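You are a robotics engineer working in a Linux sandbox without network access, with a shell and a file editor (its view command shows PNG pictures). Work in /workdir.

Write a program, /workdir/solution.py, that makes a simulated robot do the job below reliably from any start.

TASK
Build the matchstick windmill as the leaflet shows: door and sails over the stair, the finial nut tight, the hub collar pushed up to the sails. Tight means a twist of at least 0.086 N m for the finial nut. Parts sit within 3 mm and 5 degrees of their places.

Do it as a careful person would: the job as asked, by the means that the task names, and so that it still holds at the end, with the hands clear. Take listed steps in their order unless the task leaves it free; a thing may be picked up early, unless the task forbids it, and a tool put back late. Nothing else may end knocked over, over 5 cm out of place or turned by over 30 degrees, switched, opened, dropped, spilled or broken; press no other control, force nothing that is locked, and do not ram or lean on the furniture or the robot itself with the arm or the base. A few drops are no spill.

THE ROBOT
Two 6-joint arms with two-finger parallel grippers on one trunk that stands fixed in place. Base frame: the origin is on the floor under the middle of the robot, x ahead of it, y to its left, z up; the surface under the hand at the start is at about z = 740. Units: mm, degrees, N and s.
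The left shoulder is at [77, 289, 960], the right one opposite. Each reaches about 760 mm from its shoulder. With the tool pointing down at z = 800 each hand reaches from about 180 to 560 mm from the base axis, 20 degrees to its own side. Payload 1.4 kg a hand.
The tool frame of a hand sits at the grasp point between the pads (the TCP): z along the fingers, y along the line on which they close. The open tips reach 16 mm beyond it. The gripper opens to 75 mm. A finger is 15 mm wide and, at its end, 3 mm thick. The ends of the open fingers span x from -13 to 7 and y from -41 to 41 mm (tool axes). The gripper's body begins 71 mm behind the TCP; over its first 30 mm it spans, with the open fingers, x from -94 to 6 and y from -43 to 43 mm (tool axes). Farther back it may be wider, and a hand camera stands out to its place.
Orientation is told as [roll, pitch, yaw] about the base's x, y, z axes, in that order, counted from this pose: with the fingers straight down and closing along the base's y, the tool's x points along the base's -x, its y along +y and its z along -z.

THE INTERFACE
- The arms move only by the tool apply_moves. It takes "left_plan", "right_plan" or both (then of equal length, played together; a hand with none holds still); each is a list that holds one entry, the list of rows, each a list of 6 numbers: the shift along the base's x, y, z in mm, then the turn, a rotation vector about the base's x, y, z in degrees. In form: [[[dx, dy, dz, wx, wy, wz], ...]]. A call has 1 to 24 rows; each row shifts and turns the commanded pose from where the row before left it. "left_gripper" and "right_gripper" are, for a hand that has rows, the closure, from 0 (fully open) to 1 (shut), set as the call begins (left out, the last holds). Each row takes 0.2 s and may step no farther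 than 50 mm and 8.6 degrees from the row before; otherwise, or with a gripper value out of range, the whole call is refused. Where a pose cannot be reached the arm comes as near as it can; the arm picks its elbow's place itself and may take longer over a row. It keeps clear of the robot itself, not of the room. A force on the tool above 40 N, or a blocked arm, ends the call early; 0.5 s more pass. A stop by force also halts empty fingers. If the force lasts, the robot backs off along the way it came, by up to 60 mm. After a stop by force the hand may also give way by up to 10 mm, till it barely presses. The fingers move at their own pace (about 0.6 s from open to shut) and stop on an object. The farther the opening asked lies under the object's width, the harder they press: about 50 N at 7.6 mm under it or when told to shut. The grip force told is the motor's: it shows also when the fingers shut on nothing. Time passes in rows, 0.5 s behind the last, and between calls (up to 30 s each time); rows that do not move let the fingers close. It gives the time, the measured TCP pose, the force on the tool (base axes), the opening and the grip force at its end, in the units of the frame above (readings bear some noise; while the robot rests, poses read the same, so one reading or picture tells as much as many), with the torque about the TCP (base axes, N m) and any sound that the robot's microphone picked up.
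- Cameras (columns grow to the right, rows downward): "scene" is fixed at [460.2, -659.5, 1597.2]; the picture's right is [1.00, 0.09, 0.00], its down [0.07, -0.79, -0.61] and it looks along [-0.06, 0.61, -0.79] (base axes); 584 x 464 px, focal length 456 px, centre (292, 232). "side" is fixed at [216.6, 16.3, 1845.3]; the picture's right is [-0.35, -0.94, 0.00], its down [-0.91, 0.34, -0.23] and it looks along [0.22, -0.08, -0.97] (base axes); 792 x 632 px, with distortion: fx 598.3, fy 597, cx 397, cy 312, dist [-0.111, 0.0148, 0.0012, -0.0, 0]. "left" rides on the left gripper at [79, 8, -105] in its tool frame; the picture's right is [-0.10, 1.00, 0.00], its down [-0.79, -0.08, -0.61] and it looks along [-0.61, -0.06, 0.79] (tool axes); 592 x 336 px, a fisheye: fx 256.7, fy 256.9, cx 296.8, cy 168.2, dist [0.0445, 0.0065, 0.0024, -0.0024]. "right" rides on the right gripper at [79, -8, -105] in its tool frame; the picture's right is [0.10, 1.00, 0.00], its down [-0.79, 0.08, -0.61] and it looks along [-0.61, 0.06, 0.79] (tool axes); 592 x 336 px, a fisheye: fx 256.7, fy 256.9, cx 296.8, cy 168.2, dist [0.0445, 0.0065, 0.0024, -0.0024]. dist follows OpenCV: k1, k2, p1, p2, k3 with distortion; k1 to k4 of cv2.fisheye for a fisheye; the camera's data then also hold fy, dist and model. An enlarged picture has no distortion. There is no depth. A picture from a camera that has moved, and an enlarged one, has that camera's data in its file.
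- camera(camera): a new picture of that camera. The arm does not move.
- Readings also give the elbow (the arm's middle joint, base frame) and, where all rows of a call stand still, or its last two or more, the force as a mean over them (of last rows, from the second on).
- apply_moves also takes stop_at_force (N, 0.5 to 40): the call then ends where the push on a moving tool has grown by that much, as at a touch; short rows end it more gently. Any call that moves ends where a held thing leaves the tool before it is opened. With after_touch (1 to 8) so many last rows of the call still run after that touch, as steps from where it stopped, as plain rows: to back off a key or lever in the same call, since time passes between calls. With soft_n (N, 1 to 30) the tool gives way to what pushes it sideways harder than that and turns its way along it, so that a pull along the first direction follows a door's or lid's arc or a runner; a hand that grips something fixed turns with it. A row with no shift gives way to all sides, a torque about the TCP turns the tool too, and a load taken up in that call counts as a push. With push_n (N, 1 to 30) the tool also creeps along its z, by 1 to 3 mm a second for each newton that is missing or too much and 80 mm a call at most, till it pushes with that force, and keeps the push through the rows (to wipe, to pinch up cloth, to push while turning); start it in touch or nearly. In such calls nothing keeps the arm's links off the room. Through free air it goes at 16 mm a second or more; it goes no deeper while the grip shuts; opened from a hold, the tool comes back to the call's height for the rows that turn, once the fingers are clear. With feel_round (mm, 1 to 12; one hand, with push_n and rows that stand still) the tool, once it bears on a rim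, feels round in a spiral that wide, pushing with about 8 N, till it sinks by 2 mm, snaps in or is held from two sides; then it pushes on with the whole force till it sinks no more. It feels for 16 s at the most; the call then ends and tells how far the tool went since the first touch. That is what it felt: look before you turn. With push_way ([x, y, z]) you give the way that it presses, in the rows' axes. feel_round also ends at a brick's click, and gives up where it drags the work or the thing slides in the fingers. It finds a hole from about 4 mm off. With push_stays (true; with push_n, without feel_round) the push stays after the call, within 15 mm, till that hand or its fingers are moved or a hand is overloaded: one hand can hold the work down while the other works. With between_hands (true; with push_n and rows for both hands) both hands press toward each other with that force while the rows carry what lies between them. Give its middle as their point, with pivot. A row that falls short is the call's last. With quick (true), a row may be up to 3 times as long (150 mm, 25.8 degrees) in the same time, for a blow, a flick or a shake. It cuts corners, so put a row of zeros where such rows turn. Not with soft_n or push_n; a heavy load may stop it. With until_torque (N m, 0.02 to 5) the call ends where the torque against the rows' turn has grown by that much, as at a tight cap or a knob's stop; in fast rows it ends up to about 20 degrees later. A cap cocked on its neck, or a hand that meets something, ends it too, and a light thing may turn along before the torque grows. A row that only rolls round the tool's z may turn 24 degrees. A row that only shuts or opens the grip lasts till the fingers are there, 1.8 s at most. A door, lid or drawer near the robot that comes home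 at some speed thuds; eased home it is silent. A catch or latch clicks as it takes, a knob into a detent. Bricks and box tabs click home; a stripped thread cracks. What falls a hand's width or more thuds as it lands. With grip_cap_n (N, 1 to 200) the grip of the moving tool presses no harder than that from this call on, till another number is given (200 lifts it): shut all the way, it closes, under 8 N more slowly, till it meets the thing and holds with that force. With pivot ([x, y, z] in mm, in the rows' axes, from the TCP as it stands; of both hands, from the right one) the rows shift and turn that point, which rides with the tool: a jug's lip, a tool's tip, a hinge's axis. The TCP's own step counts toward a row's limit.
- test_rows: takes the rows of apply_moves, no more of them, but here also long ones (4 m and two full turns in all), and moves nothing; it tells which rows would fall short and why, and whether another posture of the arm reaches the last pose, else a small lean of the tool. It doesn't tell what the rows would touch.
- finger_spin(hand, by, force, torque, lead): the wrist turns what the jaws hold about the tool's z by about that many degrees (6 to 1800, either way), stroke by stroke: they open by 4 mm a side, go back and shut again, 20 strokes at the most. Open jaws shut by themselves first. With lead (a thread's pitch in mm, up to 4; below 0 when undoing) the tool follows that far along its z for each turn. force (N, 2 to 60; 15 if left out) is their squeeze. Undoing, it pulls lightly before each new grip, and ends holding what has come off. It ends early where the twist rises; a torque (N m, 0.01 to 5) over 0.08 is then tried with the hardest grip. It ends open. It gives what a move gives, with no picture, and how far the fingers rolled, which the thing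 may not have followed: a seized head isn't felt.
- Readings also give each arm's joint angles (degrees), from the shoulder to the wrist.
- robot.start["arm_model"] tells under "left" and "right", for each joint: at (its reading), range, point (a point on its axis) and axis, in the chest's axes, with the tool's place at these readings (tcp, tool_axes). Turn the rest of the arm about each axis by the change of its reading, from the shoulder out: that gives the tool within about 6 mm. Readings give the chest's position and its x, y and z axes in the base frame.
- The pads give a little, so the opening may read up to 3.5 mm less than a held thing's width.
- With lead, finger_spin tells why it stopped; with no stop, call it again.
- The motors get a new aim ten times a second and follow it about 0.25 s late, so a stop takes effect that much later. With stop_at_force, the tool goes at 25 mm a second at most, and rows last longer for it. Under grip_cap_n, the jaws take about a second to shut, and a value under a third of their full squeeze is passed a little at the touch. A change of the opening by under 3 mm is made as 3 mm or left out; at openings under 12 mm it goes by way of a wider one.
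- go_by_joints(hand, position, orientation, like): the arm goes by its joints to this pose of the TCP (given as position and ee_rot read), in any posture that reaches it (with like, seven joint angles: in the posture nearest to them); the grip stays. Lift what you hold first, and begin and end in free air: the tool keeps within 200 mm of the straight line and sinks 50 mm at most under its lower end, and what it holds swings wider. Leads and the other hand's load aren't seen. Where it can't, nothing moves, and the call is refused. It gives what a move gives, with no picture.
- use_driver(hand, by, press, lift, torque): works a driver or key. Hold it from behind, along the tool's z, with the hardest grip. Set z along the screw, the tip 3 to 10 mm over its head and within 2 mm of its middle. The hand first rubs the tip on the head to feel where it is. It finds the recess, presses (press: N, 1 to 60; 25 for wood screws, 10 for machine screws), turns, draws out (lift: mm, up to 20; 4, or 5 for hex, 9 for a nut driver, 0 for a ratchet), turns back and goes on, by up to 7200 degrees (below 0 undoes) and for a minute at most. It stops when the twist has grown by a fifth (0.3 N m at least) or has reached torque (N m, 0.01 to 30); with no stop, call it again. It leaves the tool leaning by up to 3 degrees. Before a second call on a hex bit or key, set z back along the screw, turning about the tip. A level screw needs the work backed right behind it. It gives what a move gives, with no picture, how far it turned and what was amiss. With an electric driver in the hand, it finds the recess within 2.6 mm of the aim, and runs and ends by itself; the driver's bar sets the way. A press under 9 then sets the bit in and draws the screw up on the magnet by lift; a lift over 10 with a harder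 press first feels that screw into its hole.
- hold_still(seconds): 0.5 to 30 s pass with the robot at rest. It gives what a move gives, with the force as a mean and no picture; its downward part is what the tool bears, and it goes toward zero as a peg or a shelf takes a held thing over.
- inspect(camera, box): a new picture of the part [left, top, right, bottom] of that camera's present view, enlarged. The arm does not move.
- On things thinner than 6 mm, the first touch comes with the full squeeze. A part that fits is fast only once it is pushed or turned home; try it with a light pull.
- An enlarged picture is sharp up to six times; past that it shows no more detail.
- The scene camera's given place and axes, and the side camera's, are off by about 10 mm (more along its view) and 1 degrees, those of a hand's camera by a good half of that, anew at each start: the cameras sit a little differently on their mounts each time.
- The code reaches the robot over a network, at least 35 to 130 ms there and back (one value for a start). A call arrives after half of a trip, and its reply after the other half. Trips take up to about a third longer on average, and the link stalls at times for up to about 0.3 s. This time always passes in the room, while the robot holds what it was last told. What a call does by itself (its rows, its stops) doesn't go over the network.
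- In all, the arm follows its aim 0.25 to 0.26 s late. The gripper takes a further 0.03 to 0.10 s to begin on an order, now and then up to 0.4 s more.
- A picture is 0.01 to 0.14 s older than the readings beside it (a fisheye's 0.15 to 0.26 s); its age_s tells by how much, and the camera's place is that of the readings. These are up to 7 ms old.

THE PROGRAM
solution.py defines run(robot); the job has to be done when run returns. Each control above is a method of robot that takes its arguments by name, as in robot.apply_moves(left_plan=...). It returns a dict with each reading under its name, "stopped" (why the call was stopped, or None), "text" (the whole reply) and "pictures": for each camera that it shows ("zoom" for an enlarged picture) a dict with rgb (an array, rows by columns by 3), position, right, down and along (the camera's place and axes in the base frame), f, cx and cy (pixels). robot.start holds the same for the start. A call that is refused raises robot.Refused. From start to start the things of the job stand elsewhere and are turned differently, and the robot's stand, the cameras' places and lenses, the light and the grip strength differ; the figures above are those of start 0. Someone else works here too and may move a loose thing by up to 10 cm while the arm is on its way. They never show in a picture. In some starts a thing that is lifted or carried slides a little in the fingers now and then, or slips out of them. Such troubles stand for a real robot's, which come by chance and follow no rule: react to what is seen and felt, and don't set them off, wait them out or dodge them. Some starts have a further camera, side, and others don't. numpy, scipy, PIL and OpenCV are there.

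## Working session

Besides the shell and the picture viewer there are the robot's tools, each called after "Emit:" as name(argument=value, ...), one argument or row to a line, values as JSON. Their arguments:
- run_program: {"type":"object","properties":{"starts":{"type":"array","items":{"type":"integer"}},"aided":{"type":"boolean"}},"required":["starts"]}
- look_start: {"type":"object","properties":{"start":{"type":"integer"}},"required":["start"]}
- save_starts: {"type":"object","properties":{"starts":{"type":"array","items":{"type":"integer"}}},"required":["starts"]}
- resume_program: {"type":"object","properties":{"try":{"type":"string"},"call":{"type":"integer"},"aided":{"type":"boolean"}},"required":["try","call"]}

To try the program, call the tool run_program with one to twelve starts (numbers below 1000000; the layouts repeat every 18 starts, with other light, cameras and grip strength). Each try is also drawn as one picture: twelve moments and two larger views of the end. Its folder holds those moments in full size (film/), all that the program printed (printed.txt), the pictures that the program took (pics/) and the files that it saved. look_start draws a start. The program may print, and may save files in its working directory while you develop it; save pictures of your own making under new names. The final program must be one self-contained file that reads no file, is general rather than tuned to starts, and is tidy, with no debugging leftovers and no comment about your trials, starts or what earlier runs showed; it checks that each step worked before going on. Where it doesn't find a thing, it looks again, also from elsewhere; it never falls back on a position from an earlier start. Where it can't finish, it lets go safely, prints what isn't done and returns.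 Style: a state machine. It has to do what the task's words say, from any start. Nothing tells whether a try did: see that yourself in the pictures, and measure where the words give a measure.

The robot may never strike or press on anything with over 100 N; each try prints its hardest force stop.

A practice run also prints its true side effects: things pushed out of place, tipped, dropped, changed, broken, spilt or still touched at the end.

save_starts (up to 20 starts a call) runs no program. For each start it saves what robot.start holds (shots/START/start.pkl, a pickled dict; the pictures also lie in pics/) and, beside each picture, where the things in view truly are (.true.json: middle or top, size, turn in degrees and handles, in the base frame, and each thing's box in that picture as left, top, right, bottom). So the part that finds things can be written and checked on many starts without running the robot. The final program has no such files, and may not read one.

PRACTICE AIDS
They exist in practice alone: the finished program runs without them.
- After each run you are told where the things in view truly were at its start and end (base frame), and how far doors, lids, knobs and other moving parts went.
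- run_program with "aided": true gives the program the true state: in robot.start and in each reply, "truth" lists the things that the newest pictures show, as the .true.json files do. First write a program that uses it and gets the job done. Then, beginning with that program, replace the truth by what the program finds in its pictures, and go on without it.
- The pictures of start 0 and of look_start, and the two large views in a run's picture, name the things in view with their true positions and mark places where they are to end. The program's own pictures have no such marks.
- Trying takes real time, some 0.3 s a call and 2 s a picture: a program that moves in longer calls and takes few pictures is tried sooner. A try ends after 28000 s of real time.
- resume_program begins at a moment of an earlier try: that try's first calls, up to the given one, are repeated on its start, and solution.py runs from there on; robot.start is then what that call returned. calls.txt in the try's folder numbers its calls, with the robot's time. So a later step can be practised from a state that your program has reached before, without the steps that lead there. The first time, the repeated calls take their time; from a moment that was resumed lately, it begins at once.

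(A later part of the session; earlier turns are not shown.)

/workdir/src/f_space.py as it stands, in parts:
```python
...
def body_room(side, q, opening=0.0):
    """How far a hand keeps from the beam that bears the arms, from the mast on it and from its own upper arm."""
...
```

```bash
cd /workdir && cat src/g_hand.py; cat dev/exp.py
```

```text
from f_space import *

# ----------------------------------------------------------------------------
# A hand: its moves against the joints' friction, its grip and its camera
# ----------------------------------------------------------------------------

FULL_OPENING = 75.0
# For each joint: how far it trails its command by friction, the run-up that it needs, and how its stops scatter.
FRICTION = np.radians([0.35, 1.15, 0.7, 0.65, 0.65, 0.6])
RUN_UP = np.radians([0.6, 1.0, 1.0, 1.2, 0.9, 1.0])
SCATTER = np.radians([0.12, 0.35, 0.35, 0.17, 0.1, 0.2])


class Trouble(Exception):
    """A step did not work."""


class NoWay(Trouble):
    """An arm cannot get to a pose."""


class Stopped(Trouble):
    """A move ended early."""


class Load:
    """A part in a hand: the grasp that was meant, and the part's pose in the tool's frame."""

    def __init__(self, part, grasp, at):
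        self.part, self.grasp, self.pose = part, grasp, at


@functools.lru_cache(200)
def gripper_shape(side, opening):
    """Each side has a shape of its own, by which its gripper is told from the other."""
    return Shape(finger_solids(opening) + [PALM], 3, traced=4)


def camera_pose(picture):
    u, _, v = np.linalg.svd(np.c_[picture["right"], picture["down"], picture["along"]])
    return pose(u @ v, picture["position"])


class Hand:
    """One arm with its gripper and camera. Poses are true ones unless they are called read."""

    def __init__(self, robot, name):
        self.robot, self.name, self.side = robot, name, SIDES[name]
        self.model, self.play = ArmModel(self.side), np.zeros(6)
        self.read(robot.start)
        self.command, self.in_step = self.q.copy(), True
        self.trail = np.array([-FRICTION, FRICTION])
        self.lens = robot.start["pictures"][name]
        self.read_mount = inv(self.reading) @ camera_pose(self.lens)
        self.mount_error, self.mount_known = np.eye(4), False
        rgb = self.lens["rgb"].reshape(-1, 3) + 1.0
        rgb = rgb[rgb.max(1) > np.percentile(rgb.max(1), 35)]
        self.gain = 1 / np.median(rgb / rgb.mean(1, keepdims=True), 0)
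        self.load = None

    def read(self, reply):
        angles = Rotation.from_euler("xyz", reply[f"{self.name}_ee_rot"], degrees=True)
        self.reading = pose(angles.as_matrix() @ DOWN, reply[f"{self.name}_position"])
        self.q = inverse(self.side, self.reading)
        self.opening = reply[f"{self.name}_grip_width"]
        self.force = np.array(reply[f"{self.name}_ft_force"])
        self.reply = reply

    @property
    def tool(self):
        return self.model.true(self.q, self.play)

    @property
    def mount(self):
        return self.mount_error @ self.read_mount

    def bearing(self, point):
        """The heading from the shoulder toward a point."""
        return np.arctan2(*(point - shoulder(self.side))[1::-1])

    def gripper(self):
        return Body(gripper_shape(self.side, round(self.opening * 4) / 4), self.tool)

    def arm(self, q=None):
        """The beam and the arm's links, from the shoulder out."""
        stand, frames = self.model.ends(self.model.x)[0], links(self.side, self.q if q is None else q)
        return [Body(BEAM, stand @ shift(BEAM_MIDDLE))] + [Body(s, stand @ frames[k]) for k, s in LINK_SHAPES.items()]

    def outline(self):
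        return [self.gripper()] + self.arm()[1:]

    # Moves

    def run(self, commands, **options):
        """Plays a list of joint commands, split where one is too long for a row."""
        steps = []
        for before, command in itertools.pairwise([self.command, *commands]):
            steps.extend(joint_line(self.side, before, command, 48))
        for first in range(0, len(steps), 24):
            chunk, before = np.array(steps[first:first + 24]), self.q
            tools = forward(self.side, np.vstack([self.command, chunk]))
            rows = gaps(tools[:-1], tools[1:]) / np.r_[1, 1, 1, DEG, DEG, DEG]
            self.read(self.robot.apply_moves(**{f"{self.name}_plan": [rows.tolist()]}, **options))
            self.command = chunk[-1]
            self.track_backlash(before, chunk)
            if self.reply["stopped"]:
                self.command = self.q.copy()
                raise Stopped(f"the {self.name} arm was stopped: {self.reply['stopped']}")
            if "out of reach" in self.reply["text"]:
                self.reset()
                raise NoWay(f"the {self.name} arm fell short")

    def reset(self):
        """Sets the commanded pose outright, after a call that has left it somewhere near the hand."""
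        self.command, before = self.q.copy(), self.q
        angles = Rotation.from_matrix(self.reading[:3, :3] @ DOWN).as_euler("xyz", degrees=True)
        try:
            self.read(self.robot.go_by_joints(hand=self.name, position=self.reading[:3, 3].tolist(),
                                              orientation=angles.tolist(), like=self.reply[f"{self.name}_joint angles"]))
            self.in_step = True
        except self.robot.Refused:
            self.in_step = False
        self.track_backlash(before, [self.command])

    def track_backlash(self, before, commands):
        motor = [before]
        for command in commands:
            motor.append(np.clip(motor[-1], command - self.trail[1], command - self.trail[0]))
        steps = np.diff(motor, axis=0)
        made, wanted = self.q - before, motor[-1] - before
        one_way = np.abs(steps).sum(0) < np.abs(wanted) + 0.1 * DEG
        for step in np.where(one_way, made / len(steps), steps):
            self.play = np.clip(self.play + step / ArmModel.BACKLASH, -1, 1)

    def follow(self, path, **options):
        """Goes through joint readings, leading each joint by as much as it trails."""
        way, commands = np.zeros(6), []
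        for before, q in itertools.pairwise([self.q, *path]):
            way = np.clip(way + (q - before) / (0.25 * FRICTION), -1, 1)
            commands.append(q + self.trail.mean(0) + way * np.diff(self.trail, axis=0)[0] / 2)
        last_stretch = path[-1] - (self.q if len(path) < 3 else path[-3])
        self.run(commands, **options)
        for joint in np.flatnonzero((np.abs(way) == 1) & (np.abs(last_stretch) > FRICTION)):
            k, trailed = int(way[joint] > 0), self.command[joint] - self.q[joint]
            self.trail[k, joint] += 0.15 * np.clip(trailed - self.trail[k, joint], -0.5 * DEG, 0.5 * DEG)

    def joints_along(self, tools):
        """Joint readings for a row of poses that begins where the hand is."""
        path, play = self.model.joints(tools, self.play), [self.play]
        for step in np.diff(np.vstack([self.q, path]), axis=0):
            play.append(np.clip(play[-1] + step / ArmModel.BACKLASH, -1, 1))
        return self.model.joints(tools, np.array(play[1:]))

    def glide(self, tool, step=6.0, **options):
        """Goes straight to a pose, by step mm a row."""
        self.follow(self.joints_along(straight(self.tool, tool, step)), **options)

    def peck(self, point, spot, way, beyond):
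        """Carries a point of the tool through a spot and some way beyond, by turning one joint alone."""
        driver, rate, rest = self.line_up(point, spot, way)
        command, length = rest.copy(), (spot - apply(self.tool, point)) @ way + beyond
        command[driver] = self.q[driver] + rate * length + np.sign(rate) * FRICTION[driver] * 1.3
        self.run([*np.linspace(rest, command, 5), command])

    def line_up(self, point, spot, way, tolerance=0.45):
        """Sets two joints so that a turn of a third carries a point of the tool through a spot.

        A joint cannot make a small step, for it sticks and then slips; so it takes a run-up, from
        the side away from the work, until it happens to stop in the right place. Gives the third
        joint and its turn for a millimetre along way.
        """
        slopes = jacobian(self.side, self.q, apply(self.tool, point))[:3].T
        driver = int(np.argmax(np.abs(unit(slopes) @ way) - 0.1 * (norm(slopes) < 300) - (norm(slopes) < 120)))
        pair = list(max(itertools.combinations(np.delete(np.arange(5), driver), 2), key=lambda two: abs(
            np.linalg.det(unit(slopes[[driver, *two]]))) / (norm(slopes) * SCATTER)[list(two)].sum()))
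        sides = np.where(slopes @ way > 0, 1.0, -1.0)
        rest, lead = self.q.copy(), FRICTION * 1.25
        for attempt in range(14):
            turns = np.zeros(6)
            for _ in range(2):
                reached = apply(self.model.true(self.q + turns, self.play), point)
                turns[[driver] + pair] += np.linalg.solve(slopes[[driver] + pair].T, spot - reached)
            across = (slopes - np.outer(slopes @ way / (slopes[driver] @ way), slopes[driver])) * turns[:, None]
            if norm(across.sum(0)) < tolerance * (1 + attempt / 14):
                break
            moving = [j for j in pair if norm(across[j]) > 0.6 * tolerance] or pair
            play = np.where(np.isin(np.arange(6), moving), sides, self.play)
            wanted = self.q + turns + ArmModel.BACKLASH * (play - self.play)
            back, fore = rest.copy(), rest.copy()
            back[moving] = (wanted - sides * (RUN_UP + FRICTION))[moving]
            fore[moving] = (wanted + sides * lead)[moving]
            self.run([back, back, back, fore, fore])
            self.play[moving] = sides[moving]
            lead[moving] += 0.6 * (sides * (wanted - self.q))[moving]
            rest[moving] = (self.q + 0.3 * sides * FRICTION)[moving]
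        return driver, 1 / (slopes[driver] @ way), rest

    def grip(self, opening, **options):
        closure = float(np.clip(1 - opening / FULL_OPENING, 0, 1))
        self.run([self.command], **{f"{self.name}_gripper": closure}, **options)

    def squeeze(self, force):
        self.grip(0, grip_cap_n=force)
        if self.reply[f"{self.name}_grasp_force"] < 0.6 * force:
            self.run([self.command] * 3)

    def back_off(self, distance):
        self.glide(self.tool @ shift(0, 0, -distance))

    # The camera

    def picture(self, point, radius):
        """An enlarged view of a ball in the room."""
        lens, local = self.lens, apply(inv(self.tool @ self.mount), point)
        off = np.arctan2(norm(local[:2]), local[2])
        off *= 1 + sum(k * off ** (2 * n + 2) for n, k in enumerate(lens["dist"]))
        middle = unit(local[:2]) * off * lens["f"] + [lens["cx"], lens["cy"]]
        size = np.array(lens["rgb"].shape[1::-1])
        half = np.clip(np.arctan2(radius, norm(local)) * lens["f"], 50, size[1] / 2)
        middle = np.clip(middle, half, size - half)
        frame = np.r_[middle - half, middle + half].round().astype(int).tolist()
        picture = self.robot.inspect(camera=self.name, box=frame)["pictures"]["zoom"]
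        mount = self.mount_error @ inv(self.reading) @ camera_pose(picture)
        mount[:3, 3] = self.mount[:3, 3]
        return View(picture, self.tool, mount, point, self.gain, [self.gripper(), *self.arm()[:3]])
import sys,os,pickle,time,re,builtins,traceback; sys.path[:0]=['/workdir/src','/workdir/dev']
from n_job import *
import truth as TR
np.set_printoptions(precision=1, suppress=True, linewidth=170)
def fmt(g): return '[%.1f %.1f %.1f|%.1f %.1f %.1f]'%(*g[:3],*(g[3:]/DEG))
KNOWN=re.compile(r'^(t:|left_|right_|chest |(left|right) joints allow)')
class G: offline=False; rec=None; log=None; job=None; t0=time.time(); stop=None; pics=True; last=None; ev=[]
def w(*a):
    if G.log is None: G.log=open('log.txt','w',buffering=1) if '/runs/' in os.getcwd() else sys.stdout
    print(G.rec.n if G.rec else '',*a,file=G.log)
class Rec:
    def __init__(s,robot,n=0): s.robot=robot; s.n=n; s.start=robot.start; s.Refused=robot.Refused; G.rec=s
    def __getattr__(s,name):
        f=getattr(s.robot,name)
        def call(**k):
            r=f(**k); s.n+=1; s.last=r
            if not G.offline:
                os.makedirs('r',exist_ok=True); d=dict(r); d['pictures']={c:dict(p,rgb=cv2.imencode('.png',np.asarray(p['rgb']),[16,1])[1]) for c,p in r.get('pictures',{}).items()}
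                pickle.dump((name,k,d),open('r/%04d.pkl'%s.n,'wb'))
                if name=='apply_moves':
                    h='left' if 'left_plan' in k else 'right'; F=np.array(r[h+'_ft_force'])
                    if norm(F)>14: w('  <force>',h,F)
            x=[l for l in r['text'].split('\n') if l.strip() and not KNOWN.match(l)]
            if name not in('inspect','camera') and (x or r['stopped']): w('  <%s> %s'%(name,' '.join(x)[:170]))
            return r
        return call
def overlay(view,bodies,others,name):
    if not G.pics or not G.rec: return
    im=view.rgb.copy(); e=Edges(view,bodies,list(others)+view.screens)
    for u in view.project(e.points): cv2.circle(im,tuple((u*8).round().astype(int)),5,(0,255,255),-1,cv2.LINE_AA,3)
    o='/workdir/tmp/o' if G.offline else 'o'; os.makedirs(o,exist_ok=True); cv2.imwrite(o+'/%04d_%s.jpg'%(G.rec.n,name),im[::-1,::-1,::-1],[1,80])
def cams(V): return 'cam '+' '.join('%.2f/%d'%(v.fit.share,v.fit.count) for v in V)
class Done(Exception): pass
def save(job,tag):
    S=job.scene; P=job.parts
    H=[{k:v for k,v in h.__dict__.items() if k not in('robot','load','lens','reply')} for h in S.hands]
    L=[h.load and (P.index(h.load.part),h.load.grasp,h.load.pose) for h in S.hands]
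    R=[{k:v for k,v in h.reply.items() if k!='pictures'} for h in S.hands]; m=job.move
    d=dict(H=H,L=L,R=R,lens=[h.lens for h in S.hands],board=S.board.pose,ground=S.ground.pose,P=[(p.pose,p.built,p.in_holder,p.last_place,p.handled) for p in P],done=job.done,n=G.rec.n,part=job.part and P.index(job.part),
           move=m and (S.hands.index(m.hand),m.grasp,(m.pick_opening,m.leave_opening),m.source,m.target,m.final))
    os.makedirs('ck',exist_ok=True)
    if not os.path.exists('ck/lens.pkl'): pickle.dump(d['lens'],open('ck/lens.pkl','wb'))
    del d['lens']; pickle.dump(d,open('ck/%04d_%s.pkl'%(G.rec.n,tag),'wb'))
class Fake:
    Refused=KeyError
    def __init__(s): s.start=pickle.load(open('/workdir/shots/0/start.pkl','rb'))
def load(run,n,robot=None):
    import glob; f=sorted(glob.glob(f'/workdir/runs/{run}/ck/{n:04d}_*.pkl'),key=os.path.getmtime)[0]; d=pickle.load(open(f,'rb')); lens=pickle.load(open(f'/workdir/runs/{run}/ck/lens.pkl','rb'))
    job=Job(Fake()); S=job.scene; P=job.parts; rec=robot and Rec(robot,d['n']); S.robot=rec or S.robot; G.job=job
    for h,x,l,r,le in zip(S.hands,d['H'],d['L'],d['R'],lens):
        h.__dict__.update(x); h.robot=rec; h.reply=r; h.lens=le; h.load=l and Load(P[l[0]],l[1],l[2])
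    S.set_board(d['board']); S.ground.pose=d['ground']; job.done=d['done']; job.part=None if d['part'] is None else P[d['part']]
    if 'survey' in job.done: S.keep_out=[S.surroundings]
    for p,x in zip(P,d['P']):
        p.pose,p.built,p.in_holder,p.last_place=x[:4]; p.handled=x[4] if len(x)>4 else p.built; p.in_holder=p.in_holder and p.pose is not None
        if p.handled: p.holder=None
    m=d['move']; job.move=m and Move(S.hands[m[0]],*m[1:])
    return job,getattr(job,f.split('_')[-1][:-4].replace('-','_'),None)
def note(kind,*a):
    S=G.job and G.job.scene
    if kind=='state':
        job,st=a; G.job=job; n=st.__name__
        if n!='choose':
            w('==',n,job.part.name if job.part else '','%.0fs'%(time.time()-G.t0)); G.last=n
            if G.rec and not G.offline: save(job,n.replace('_','-'))
        if G.stop and G.stop(job,n): raise Done
    elif kind=='trouble':
        tb=traceback.extract_tb(a[0].__traceback__); w('!!',a[0],'<'.join(t.name for t in tb[::-1][:5])); G.ev.append('%d %s: %s'%(G.rec.n,G.last,str(a[0])[:70]))
    elif kind=='seen':
        p,s=a; w(' seen',p.name,(p.centre-S.board.pose[:3,3]) if S else '','up',p.pose[2,:3].round(2).tolist(),'s%.2f c%.1f lead %.1f n%d'%(s.share,s.colour,s.lead,len(s.evidence)))
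        if S: overlay(s.evidence[0].view,[p],S.bodies([p]),'seen_'+p.name[:4])
    elif kind=='confirm':
        p,s=a; w(' confirm',fmt(gap(p.pose,s.pose)),'s%.2f c%.1f'%(s.share,s.colour),cams([s.evidence[0].view])); overlay(s.evidence[0].view,[Body(p.shape,s.pose)],S.bodies([p]),'confirm_'+p.name[:4])
    elif kind=='load':
        p,s,at,n=a; w(' load',fmt(gap(at,s.pose)),'s%.2f c%.1f n%d'%(s.share,s.colour,n),cams([e.view for e in s.evidence]))
        for k,e in enumerate(s.evidence): overlay(e.view,[Body(p.shape,s.pose)],S.bodies([p]),'load%d_'%k+p.name[:4])
    elif kind=='joint':
        p,at,F,V=a; H=[h for h in F if isinstance(h,Hand)]; f,g=F[p],F[p.parent]
        w(' joint own',fmt(gap(at,f.pose)),'%.2f'%f.share,'par',fmt(gap(p.parent.pose,g.pose)),'%.2f'%g.share,*['hand %s %.2f'%(fmt(gap(h.tool,F[h].pose)),F[h].share) for h in H],' '.join('%.1f'%F[b].share for b in F if b not in (p,p.parent,*H)))
        B=[Body(b.gripper().shape if b in H else b.shape,x.pose) for b,x in F.items()]
        for k,v in enumerate(V):
            v=copy.copy(v); v.screens=[s for s in v.screens if s.shape not in [b.shape for b in B]]; overlay(v,B,S.standing(list(F)),'joint%d_'%k+p.name[:4])
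    elif kind=='mill':
        B,F,V=a; w(' mill',' '.join('%s %.1f/%.1f(%.1f)'%(p.name[:3],norm(apply(p.place(),p.shape.centre)-apply(f.pose,p.shape.centre)),p.apart(p.place(),f.pose)[1],f.share) for p,f in zip(B,F)),cams(V))
        for k,v in enumerate(V): overlay(v,[Body(p.shape,f.pose) for p,f in zip(B,F)],S.standing(B),'mill%d'%k)
    elif kind=='plan':
        pl,m=a; T=m.target@m.grasp.tool; w(' plan',''.join('LR'[h] for _,h,_ in pl.legs),'cost %.1f'%pl.cost,'w',m.grasp.width,'open',m.pick_opening,m.leave_opening,'lean %.0f'%(np.arccos(-T[2,2])/DEG),'q',(m.hand.model.joints(T)/DEG).round())
    elif kind=='bymill': a[0].expected and w(' bymill %.2f/%d'%(a[0].share,a[0].count),fmt(a[1]))
    elif kind=='missed': w(' missed',fmt(a[0]))
    elif kind=='seat': w(' seat %.1f aside %.1f abs'%a[1:],fmt(gap(a[0].place(),a[0].pose)))
    else: w(' '+kind,*[round(float(x),1) if isinstance(x,(float,np.floating)) else x for x in a])
builtins.note=note
def start_no(): return int(re.search(r'start(\d+)',os.getcwd()).group(1))
def seed(S,i):
    T=TR.things(i); B=TR.board_of(T); Q=TR.poses(T,B,S.parts); off=S.board.pose@inv(shift(*B,752))
    for p in S.parts: p.pose=off@Q[p.name] if p.name in Q else None
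def drive(robot,resume=None,stop=None,before=None):
    G.stop=stop
    try:
        if resume: job,state=load(*resume,robot)
        else: job=Job(Rec(robot)); state=None
        G.job=job
        if before: state=before(job) or state
        job.run(state)
    except Done: print('stopped at',G.last,job.part and job.part.name)
    except Exception: t=traceback.format_exc(); w(t); print(''.join(t.splitlines(True)[-5:]))
    print('calls',G.rec.n,'%.0fs'%(time.time()-G.t0))
class Replay:
    Refused=KeyError
    def __init__(s,run,n): s.run=run; s.n=n; s.start=None
    def __getattr__(s,name):
        def call(**k):
            s.n+=1; f=f'/workdir/runs/{s.run}/r/{s.n:04d}.pkl'
            if not os.path.exists(f) or s.n>G.until: raise Done
            nm,kk,d=pickle.load(open(f,'rb'))
            if nm!=name: print('diverged at',s.n,nm,name); raise Done
            for p in d['pictures'].values(): p['rgb']=cv2.imdecode(p['rgb'],1)
            return d
        return call
def replay(run,n,until=1e9,state=None,stop=None):
    """runs the job offline from checkpoint n on the recorded replies"""
    G.offline=True; G.until=until; G.stop=stop; job,st=load(run,n,Replay(run,n))
    try: job.run(getattr(job,state) if state else st)
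    except Done: pass
    return job
```

```bash
cd /workdir
cat src/k_find.py
```

```text
from j_plan import *

# ----------------------------------------------------------------------------
# Finding loose parts: guess poses from the colours, then fit them to the edges
# ----------------------------------------------------------------------------

LEVEL = spread([3, 3, 0.3], [0.3, 0.3, 6])
LEANING = spread(3, 8)
# The middles of the patches, on a hand's own side of the board, in which it looks the table over.
PATCHES = [(110, 85), (-110, 85), (-110, 255), (110, 255), (110, 425), (-110, 425)]


class Missing(Trouble):
    """A part is not where it was thought to be."""

    def __init__(self, part):
        super().__init__(f"the {part.name} is not where it was")
        part.forget()


class NotFound(Trouble):
    """A search has not shown a part."""


class Evidence:
    """For each pixel of a view, how much likelier it shows each material than the empty table."""

    def __init__(self, view, board, known, backdrop):
        self.view = view
        rgb = view.plain(view.target)
        costs = costs_of(cv2.GaussianBlur(rgb, (0, 0), 1.0)[::2, ::2])
        empty = np.minimum(costs[..., [MAT, TABLE, BLACK]].min(2), 3)
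        uv = 2.0 * np.stack(np.indices(empty.shape)[::-1], -1).reshape(-1, 2)
        rim = (view.cast(uv, [board])[1] == RIM).reshape(empty.shape).astype(np.uint8)
        rim = cv2.dilate(rim, np.ones((3, 3))) > 0
        empty[rim] = np.minimum(empty[rim], costs[rim][:, [RIM, BEECH, WOOD]].min(1))
        self.odds = np.clip(empty[..., None] - costs[..., :BEECH], -2.5, 2.5).astype(np.float16)
        self.odds[..., STEEL:] = np.maximum(self.odds[..., STEEL:], -1) + 0.3
        least = costs[..., :STEEL].min(2, keepdims=True)
        self.colours = ((costs[..., :STEEL] < least + 0.5) & (least < empty[..., None] - 1)
                        & ~view.covered(backdrop)[::2, ::2, None])
        self.free = np.ones(empty.shape, bool)
        self.cover(view.screens + list(known))

    def cover(self, bodies):
        mask = cv2.dilate(self.view.covered(bodies).astype(np.uint8), np.ones((7, 7)))
        self.free = self.free & (mask[::2, ::2] == 0)

    def look_up(self, uv, materials):
        """The odds of materials at pixels, and whether the pixels tell anything."""
        u, v = np.moveaxis(np.clip(uv / 2 + 0.5, 0, np.array(self.free.shape[::-1]) - 1).astype(int), -1, 0)
        return self.odds[v, u, materials], self.view.shows(uv, 0) & self.free[v, u]

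    def nearness(self, depth):
        """How much larger an area at some depth shows than at the view's target."""
        return np.clip(self.view.local(self.view.target)[2] / depth, 0.7, 1.4) ** 2

    def weigh(self, skin, poses):
        """For a stack of poses, roughly: the odds summed over the part's area, and the share of it in view."""
        view, out = self.view, np.zeros((2, len(poses)))
        near = np.flatnonzero(view.shows(view.project(poses[:, :3, 3]), -90) & (view.local(poses[:, :3, 3])[:, 2] > 30))
        if len(near):
            local = (inv(view.pose) @ poses[near]).astype(np.float32)
            ways = ((local[:, None, :3, 3] @ local[:, :3, :3])[:, 0] @ skin.WAYS.T).argmax(1)
            points = apply(local, skin.points[ways])
            odds, seen = self.look_up(points[..., :2] / points[..., 2:] * view.f + view.middle, skin.materials[ways])
            areas = skin.areas[ways] * self.nearness(points[..., 2].mean(1))
            out[:, near] = (seen * odds).mean(1, dtype=float) * areas, seen.mean(1)
        return out

    def weigh_closely(self, body):
        """The odds summed over the area that a body covers, and that area, in square mm."""
        view, step = self.view, max(0.6, body.shape.radius / 50)
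        scale = view.f / view.local(body.centre)[2]
        corners = view.project(apply(body.pose, body.shape.corners))
        uv = np.stack(np.meshgrid(*(np.arange(low, high, step * scale) for low, high in
                                    zip(corners.min(0), corners.max(0)))), -1).reshape(-1, 2)
        materials = view.cast(uv, [body])[1]
        odds, seen = self.look_up(uv[materials != OTHER], materials[materials != OTHER])
        return np.array([odds[seen].sum(dtype=float), seen.sum()]) * step ** 2 * self.nearness(view.f / scale)


class Sighting:
    """A part fitted to some views, and how well the colours and the edges bear that out."""

    def __init__(self, part, at, doubt, evidence, others, reach, start=None):
        fit = fit_shape(part.shape, at, doubt, [e.view for e in evidence], others, reach, start)
        odds, area = sum(e.weigh_closely(Body(part.shape, fit.pose)) for e in evidence)
        self.pose, self.doubt, self.share = fit.pose, fit.doubt, fit.share
        self.evidence, self.colour = [copy.copy(e) for e in evidence], odds / (area + 1)
        self.merit = odds / 100 + 0.1 * fit.count * (2 - 1 / max(fit.share, 0.05))
        self.good = self.share > 0.45 and self.colour > 0.2 and fit.count > 12
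        self.sharp = self.share > 0.58 and self.colour > -0.8 and fit.count > 30
        self.lead = np.inf

    def sights(self):
        return np.array([unit(self.pose[:3, 3] - e.view.pose[:3, 3]) for e in self.evidence])


class Finder:
    """Finds where the loose parts lie."""

    def __init__(self, scene):
        self.scene, self.random = scene, np.random.default_rng(0)

    def evidence(self, view, part=None):
        scene = self.scene
        known = scene.bodies([scene.board, part]) + scene.presumed([part])
        return Evidence(view, scene.board, known, [scene.surroundings])

    def floor(self, points):
        """The height of the table, the board or the ground under some points."""
        local = points[..., :2] - self.scene.board.pose[:2, 3]
        on_board = (np.abs(local) < BOARD_SIZE / 2).all(-1)
        on_ground = (np.abs(local - GROUND_ON_BOARD[:2, 3]) < GROUND_SIZE[:2] / 2 + 4).all(-1)
        return MAT_HEIGHT + BOARD_THICKNESS * (on_board - 1.0) + GROUND_SIZE[2] * on_ground

    def settle(self, part, poses):
        """Lets poses down onto what lies under them, and tells where that is flat; there the part lies level."""
        outline = np.vstack([part.shape.corners, part.skin.samples[:60]])
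        flat = np.ptp(self.floor(apply(poses, outline)), axis=1) == 0
        up = (poses[:, :3, :3] @ part.ups[(poses[:, 2, :3] @ part.ups.T).argmax(1)][..., None])[..., 0]
        tilt = np.arccos(np.clip(up[:, 2], -1, 1))
        poses = part.turned(poses, unit(np.cross(up, Z)) * (tilt * (flat | (tilt < 4 * DEG)))[:, None])
        points = apply(poses, outline)
        poses[:, 2, 3] += (self.floor(points) - points[..., 2]).max(1)
        return poses, flat

    def traces(self, part, evidence):
        """The lines of sight, as eyes and rays, to pixels of the part's most telling colour."""
        eyes, rays, board = [], [], self.scene.board.pose[:3, 3]
        for e in evidence:
            mask = e.free & e.colours[..., part.colour]
            uv = 2.0 * np.argwhere(cv2.erode(mask.astype(np.uint8), np.ones((2, 2))))[:, ::-1]
            uv = uv[(np.abs(e.view.on_plane(uv, MAT_HEIGHT) - board)[:, :2] < BOARD_SIZE / 2 + [130, 200]).all(1)]
            rays.append(e.view.rays(uv))
            eyes.append(np.tile(e.view.pose[:3, 3], (len(uv), 1)))
        return np.vstack(eyes), np.vstack(rays)

    def guesses(self, part, eyes, rays):
        """For each line of sight, a chance pose in which it would meet that colour on the part."""
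        random, count, board = self.random, len(rays), self.scene.board.pose[:3, 3]
        spots = meet_level(eyes, rays, MAT_HEIGHT + 10)
        rests = np.array([rest for rest, _ in part.rests])
        rests = rests[np.maximum(random.integers(-len(rests) // 3, len(rests), count), 0)]
        poses = pose(turn(Z, random.uniform(0, 2 * np.pi, count)), spots) @ rests
        beyond = np.abs(spots - board)[:, :2] - BOARD_SIZE / 2
        outward = np.eye(3)[beyond.argmax(1)] * np.sign(spots - board)
        tilt = random.uniform(-25, 40, count).clip(0) * DEG * (np.abs(beyond.max(1)) < part.shape.radius + 10)
        poses = part.turned(poses, np.cross(Z, outward) * tilt[:, None])
        own = random.choice(part.skin.samples[part.skin.sample_materials == part.colour], count)
        for _ in range(2):
            points = apply(self.settle(part, poses)[0], own[:, None])[:, 0]
            poses[:, :3, 3] += meet_level(eyes, rays, points[:, 2:]) - points
        return self.settle(part, poses)[0]

    def scores(self, part, evidence, poses):
        odds, shown = sum(e.weigh(part.skin, poses) for e in evidence)
        inside = self.scene.surroundings.shape.distance(poses[:, :3, 3] - self.scene.board.pose[:3, 3]) < -8
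        return np.where(inside, -np.inf, odds / np.maximum(shown, 1))

    def likeliest(self, part, evidence, poses):
        """Improves guesses by the colours alone, and gives the best few that are turned unlike."""
        for width in (1, 0.7, 0.5, 0.35, 0.25, 0.15, 0):
            scores, best = self.scores(part, evidence, poses), []
            for k in np.argsort(-scores)[:300]:
                if len(best) < 7 and all(part.apart(poses[k], poses[b])[1] > 30 for b in best):
                    best.append(k)
            if width:
                steps = self.random.normal(size=(len(best) * 40, 6)) * width
                steps *= self.random.uniform(0.2, 1.2, (len(steps), 1))
                steps *= np.r_[[0.2 * part.shape.radius] * 3, 10 * DEG, 10 * DEG, 20 * DEG]
                tries = shift(steps[:, :3]) @ part.turned(np.repeat(poses[best], 40, 0), steps[:, 3:])
                poses = np.vstack([poses[best], self.settle(part, tries)[0]])
        return [poses[k] for k in best if scores[k] > 0.7 * scores[best[0]] > 0][:4]

    def shown(self, part, at, evidence):
        return np.array([e.weigh(part.skin, at[None])[1, 0] for e in evidence])

    def showing(self, part, at, evidence):
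        """The few views that show most of a part at a pose."""
        shown = self.shown(part, at, evidence)
        return [evidence[k] for k in np.argsort(-shown)[:5] if shown[k] > 0.3]

    def sight_resting(self, part, at, evidence):
        poses, flat = self.settle(part, at[None])
        return Sighting(part, poses[0], LEVEL if flat[0] else LEANING, evidence, self.scene.bodies([part]), 4)

    def best_of(self, part, sightings):
        """The best of some sightings, with its lead over those that are turned otherwise."""
        best = max(sightings, key=lambda s: s.merit)
        best.lead = min([best.merit - s.merit for s in sightings if part.apart(s.pose, best.pose)[1] > 20], default=np.inf)
        return best

    def rivals(self, part, sighting):
        """The sightings of the ways to lie that look much like this one."""
        poses = [sighting.pose @ turned for turned in part.lookalikes]
        lying = min((part.ups @ sighting.pose[2, :3]).max(), 0.97) - 0.02
        return [self.sight_resting(part, at, sighting.evidence) for at in poses if (part.ups @ at[2, :3]).max() > lying]

    def identify(self, part, evidence, near=None):
        """The best sighting of a part in some views, if need be only near a point; None if it is not there."""
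        eyes, rays = self.traces(part, evidence)
        if near is not None:
            close = norm(np.cross(near - eyes, rays)) < part.shape.radius + 10
            eyes, rays = eyes[close], rays[close]
        spots = meet_level(eyes, rays, MAT_HEIGHT + 10)
        for _ in range(5):
            if len(rays) < 12:
                break
            _, cell, crowd = np.unique(spots[:, :2] // 30, axis=0, return_inverse=True, return_counts=True)
            chance = 1 / (crowd[cell.ravel()] + 40.0)
            picked = self.random.choice(len(rays), 700, p=chance / chance.sum())
            poses = self.guesses(part, eyes[picked], rays[picked])
            close = norm(spots - spots[picked[self.scores(part, evidence, poses).argmax()]]) < max(part.shape.radius, 30)
            picked = self.random.choice(np.flatnonzero(close), 600)
            poses = self.likeliest(part, evidence, self.guesses(part, eyes[picked], rays[picked]))
            if poses and (showing := self.showing(part, poses[0], evidence)):
                found = [self.sight_resting(part, at, showing) for at in poses]
                best = self.best_of(part, found)
                if best.share > 0.35:
                    best = self.best_of(part, found + self.rivals(part, best))
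                if best.good:
                    return best
            eyes, rays, spots = eyes[~close], rays[~close], spots[~close]
        return None

    def record(self, part, sighting):
        part.pose, part.sighting = sighting.pose, sighting
        part.in_holder = part.holder is not None and part.apart(part.pose, self.scene.board.pose @ part.holder)[0] < 4
        note('seen', part, sighting)  #dev

    def record_all(self, views, wanted=None):
        """Notes every part that is not yet known and shows in some views, the showiest first."""
        evidence = [self.evidence(view, wanted) for view in views]
        order = [part for part in self.scene.parts if part.holder is None or part is wanted]
        for part in 2 * sorted(order, key=lambda part: -part.showiness):
            if part.pose is None and (sighting := self.identify(part, evidence)):
                self.record(part, sighting)
                for e in evidence:
                    e.cover([part])

    def look_in_holder(self, part):
        """Looks from both sides whether a part stands in its holder."""
        scene, evidence = self.scene, []
        held = Body(part.shape, scene.board.pose @ part.holder)
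        hand = scene.hands[int(held.centre[1] < 150)]
        scene.park(scene.other(hand))
        for swing in np.radians([45, -35] + self.random.uniform(-10, 10, 2)):
            with contextlib.suppress(NoWay):
                view = scene.look_along(hand, held.centre, part.shape.radius + 30, turn(Z, swing) @ (0.75, 0, -0.66), 300)
                evidence.append(self.evidence(view, part))
                sighting = Sighting(part, held.pose, spread(1, 2), evidence, scene.bodies([part]), 3)
                note('holder', sighting.share, sighting.colour)  #dev
                if (sighting.good or sighting.sharp and sighting.colour > 0) and part.apart(sighting.pose, held.pose)[0] < 3:
                    self.record(part, sighting)

    def view_of_patch(self, hand, point, swing=0.0):
        self.scene.park(self.scene.other(hand))
        return self.scene.look_along(hand, point, 150, turn(Z, hand.bearing(point) + swing) @ (0.6, 0, -0.8))

    def survey(self, swing=0.0):
        """Looks the whole table over."""
        views = []
        for hand, (x, y) in itertools.product(self.scene.hands, PATCHES):
            with contextlib.suppress(NoWay):
                views.append(self.view_of_patch(hand, apply(self.scene.board.pose, (x, y * hand.side, 0)), swing))
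        self.record_all(views)

    def search(self, part):
        """Looks for a part round where it was last and then all over the table, from changing directions."""
        scene = self.scene
        if part.holder is not None:
            self.look_in_holder(part)
            part.last_place = (scene.board.pose @ part.holder)[:3, 3]
        points = apply(scene.board.pose, [(x, y * side, 0) for side in (1, -1) for x, y in PATCHES])
        if part.last_place is not None:
            points = np.vstack([(*part.last_place[:2], MAT_HEIGHT), points[np.argsort(norm(points - part.last_place))]])
        for swing in np.radians([0, 50, -50] + self.random.uniform(-10, 10, 3)):
            views = []
            for point in points:
                if part.pose is not None:
                    return
                with contextlib.suppress(NoWay):
                    views = views[-3:] + [self.view_of_patch(scene.hands[int(point[1] < 200 * swing)], point, swing)]
                    self.record_all(views, part)
        if part.pose is None:
            raise NotFound(f"the {part.name} is not to be found")

    def is_level(self, part):
        return (part.ups @ part.pose[2, :3]).max() > np.cos(2 * DEG)

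    def is_clear(self, part):
        """Whether the views so far leave no doubt how a part lies."""
        sighting = part.sighting
        if sighting is None or part.in_holder:
            return True
        sights = sighting.sights()
        return (sighting.lead > 2 and self.shown(part, part.pose, sighting.evidence).max() > 0.7
                and (self.is_level(part) or (sights @ sights.T).min() < np.cos(25 * DEG)))

    def view_from_elsewhere(self, part):
        """A close view of a part from a direction unlike those from which it has been seen."""
        scene, options = self.scene, []
        for hand in scene.hands:
            tools, sights = scene.viewpoints(hand, part.centre, (230, 300, 380))
            costs = (4 * (unit(sights) @ part.sighting.sights().T).max(1) + norm(sights) / 300
                     + 3 * (unit(sights)[:, 2] + 0.6) ** 2)
            options.append((np.sort(costs)[:8].mean() if len(costs) else np.inf, hand, tools, costs))
        for _, hand, tools, costs in sorted(options, key=lambda option: option[0]):
            with contextlib.suppress(NoWay):
                scene.park(scene.other(hand))
                scene.go_to_best(hand, tools, costs, apply(part.pose, part.skin.samples[:12]), [part])
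                return scene.look(hand, part.centre, part.shape.radius + 35)
        raise NoWay(f"no camera gets a view of the {part.name}")

    def examine(self, part):
        """Looks at a part from further directions until it is clear how it lies."""
        for _ in range(3):
            if not self.is_clear(part):
                new = self.evidence(self.view_from_elsewhere(part), part)
                stayed = new.weigh(part.skin, part.pose[None])[0, 0] > 0
                sighting = self.identify(part, [new] + part.sighting.evidence[:4 * stayed], part.centre)
                if sighting is None:
                    raise Missing(part)
                self.record(part, sighting)

    def confirm(self, hand, part):
        """Checks and refines a loose part's pose from where a hand is, if the camera has a view of it."""
        evidence = [self.evidence(self.scene.look(hand, part.centre, part.shape.radius + 25), part)]
        doubt = spread(1, 2) if part.in_holder else LEVEL if self.is_level(part) else spread(1.5, 3)
        sighting = Sighting(part, part.pose, doubt, evidence, self.scene.bodies([part]), 4)
        note('confirm', part, sighting)  #dev
        mm, degrees = part.apart(sighting.pose, part.pose)
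        if self.shown(part, part.pose, evidence)[0] < 0.15:
            return
        shown = sighting.sharp or sighting.share > (0.35 if part.in_holder else 0.5) and sighting.colour > 0.2
        if shown and mm < 5 and degrees < 12:
            part.pose = sighting.pose
        elif sighting := self.identify(part, evidence):
            self.record(part, sighting)
            raise Trouble(f"the {part.name} lies otherwise than was thought")
        else:
            raise Missing(part)

    def sight_load(self, hand, views, thorough=False):
        """Finds how a part sits in a hand, also after it has slid or turned between the pads."""
        part, tool = hand.load.part, views[0].tool
        evidence, others = [self.evidence(view, part) for view in views], self.scene.bodies([part])
        doubt = oriented(spread([2.5, 0.5, 2.5], [1.2, 5, 1.2]), tool)

        def sight(at, slack=1):
            return Sighting(part, at, carried(doubt * slack, at[:3, 3] - tool[:3, 3]), evidence, others, 3)

        def departure(poses):
            return norm(gaps(poses @ inv(hand.load.pose), tool[None]) * [1, 1, 1, 30, 30, 30]) / 4

        found = [sight(tool @ hand.load.pose)]
        if found[0].share < 0.6 or not found[0].good:
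            slides = np.stack(np.meshgrid(range(-15, 16, 3), 0, range(-15, 22, 3)), -1).reshape(-1, 3)
            poses = (tool @ pose(turn(Y, np.arange(-48, 49, 6) * DEG)[:, None], slides)
                     @ hand.load.pose).reshape(-1, 4, 4)
            scores = sum(e.weigh(part.skin, poses)[0] for e in evidence) / 100 - departure(poses)
            for _ in range(4):
                best = poses[scores.argmax()]
                found.append(sight(best, 4))
                scores[norm(gaps(poses, best[None]) * [1, 1, 1, 30, 30, 30]) < 7] = -np.inf
        best = max(found, key=lambda s: s.merit - departure(s.pose[None])[0])
        if thorough:
            rival = max([sight(best.pose @ turned) for turned in part.lookalikes] + [best], key=lambda s: s.merit)
            best = rival if rival.merit > best.merit + 2 else best
        note('load', part, best, tool @ hand.load.pose, len(found))  #dev
        if not best.sharp and (best.share < 0.35 or best.colour < 0):
            raise Trouble(f"the {part.name} is not seen in the hand")
        hand.load.pose = inv(tool) @ best.pose
```

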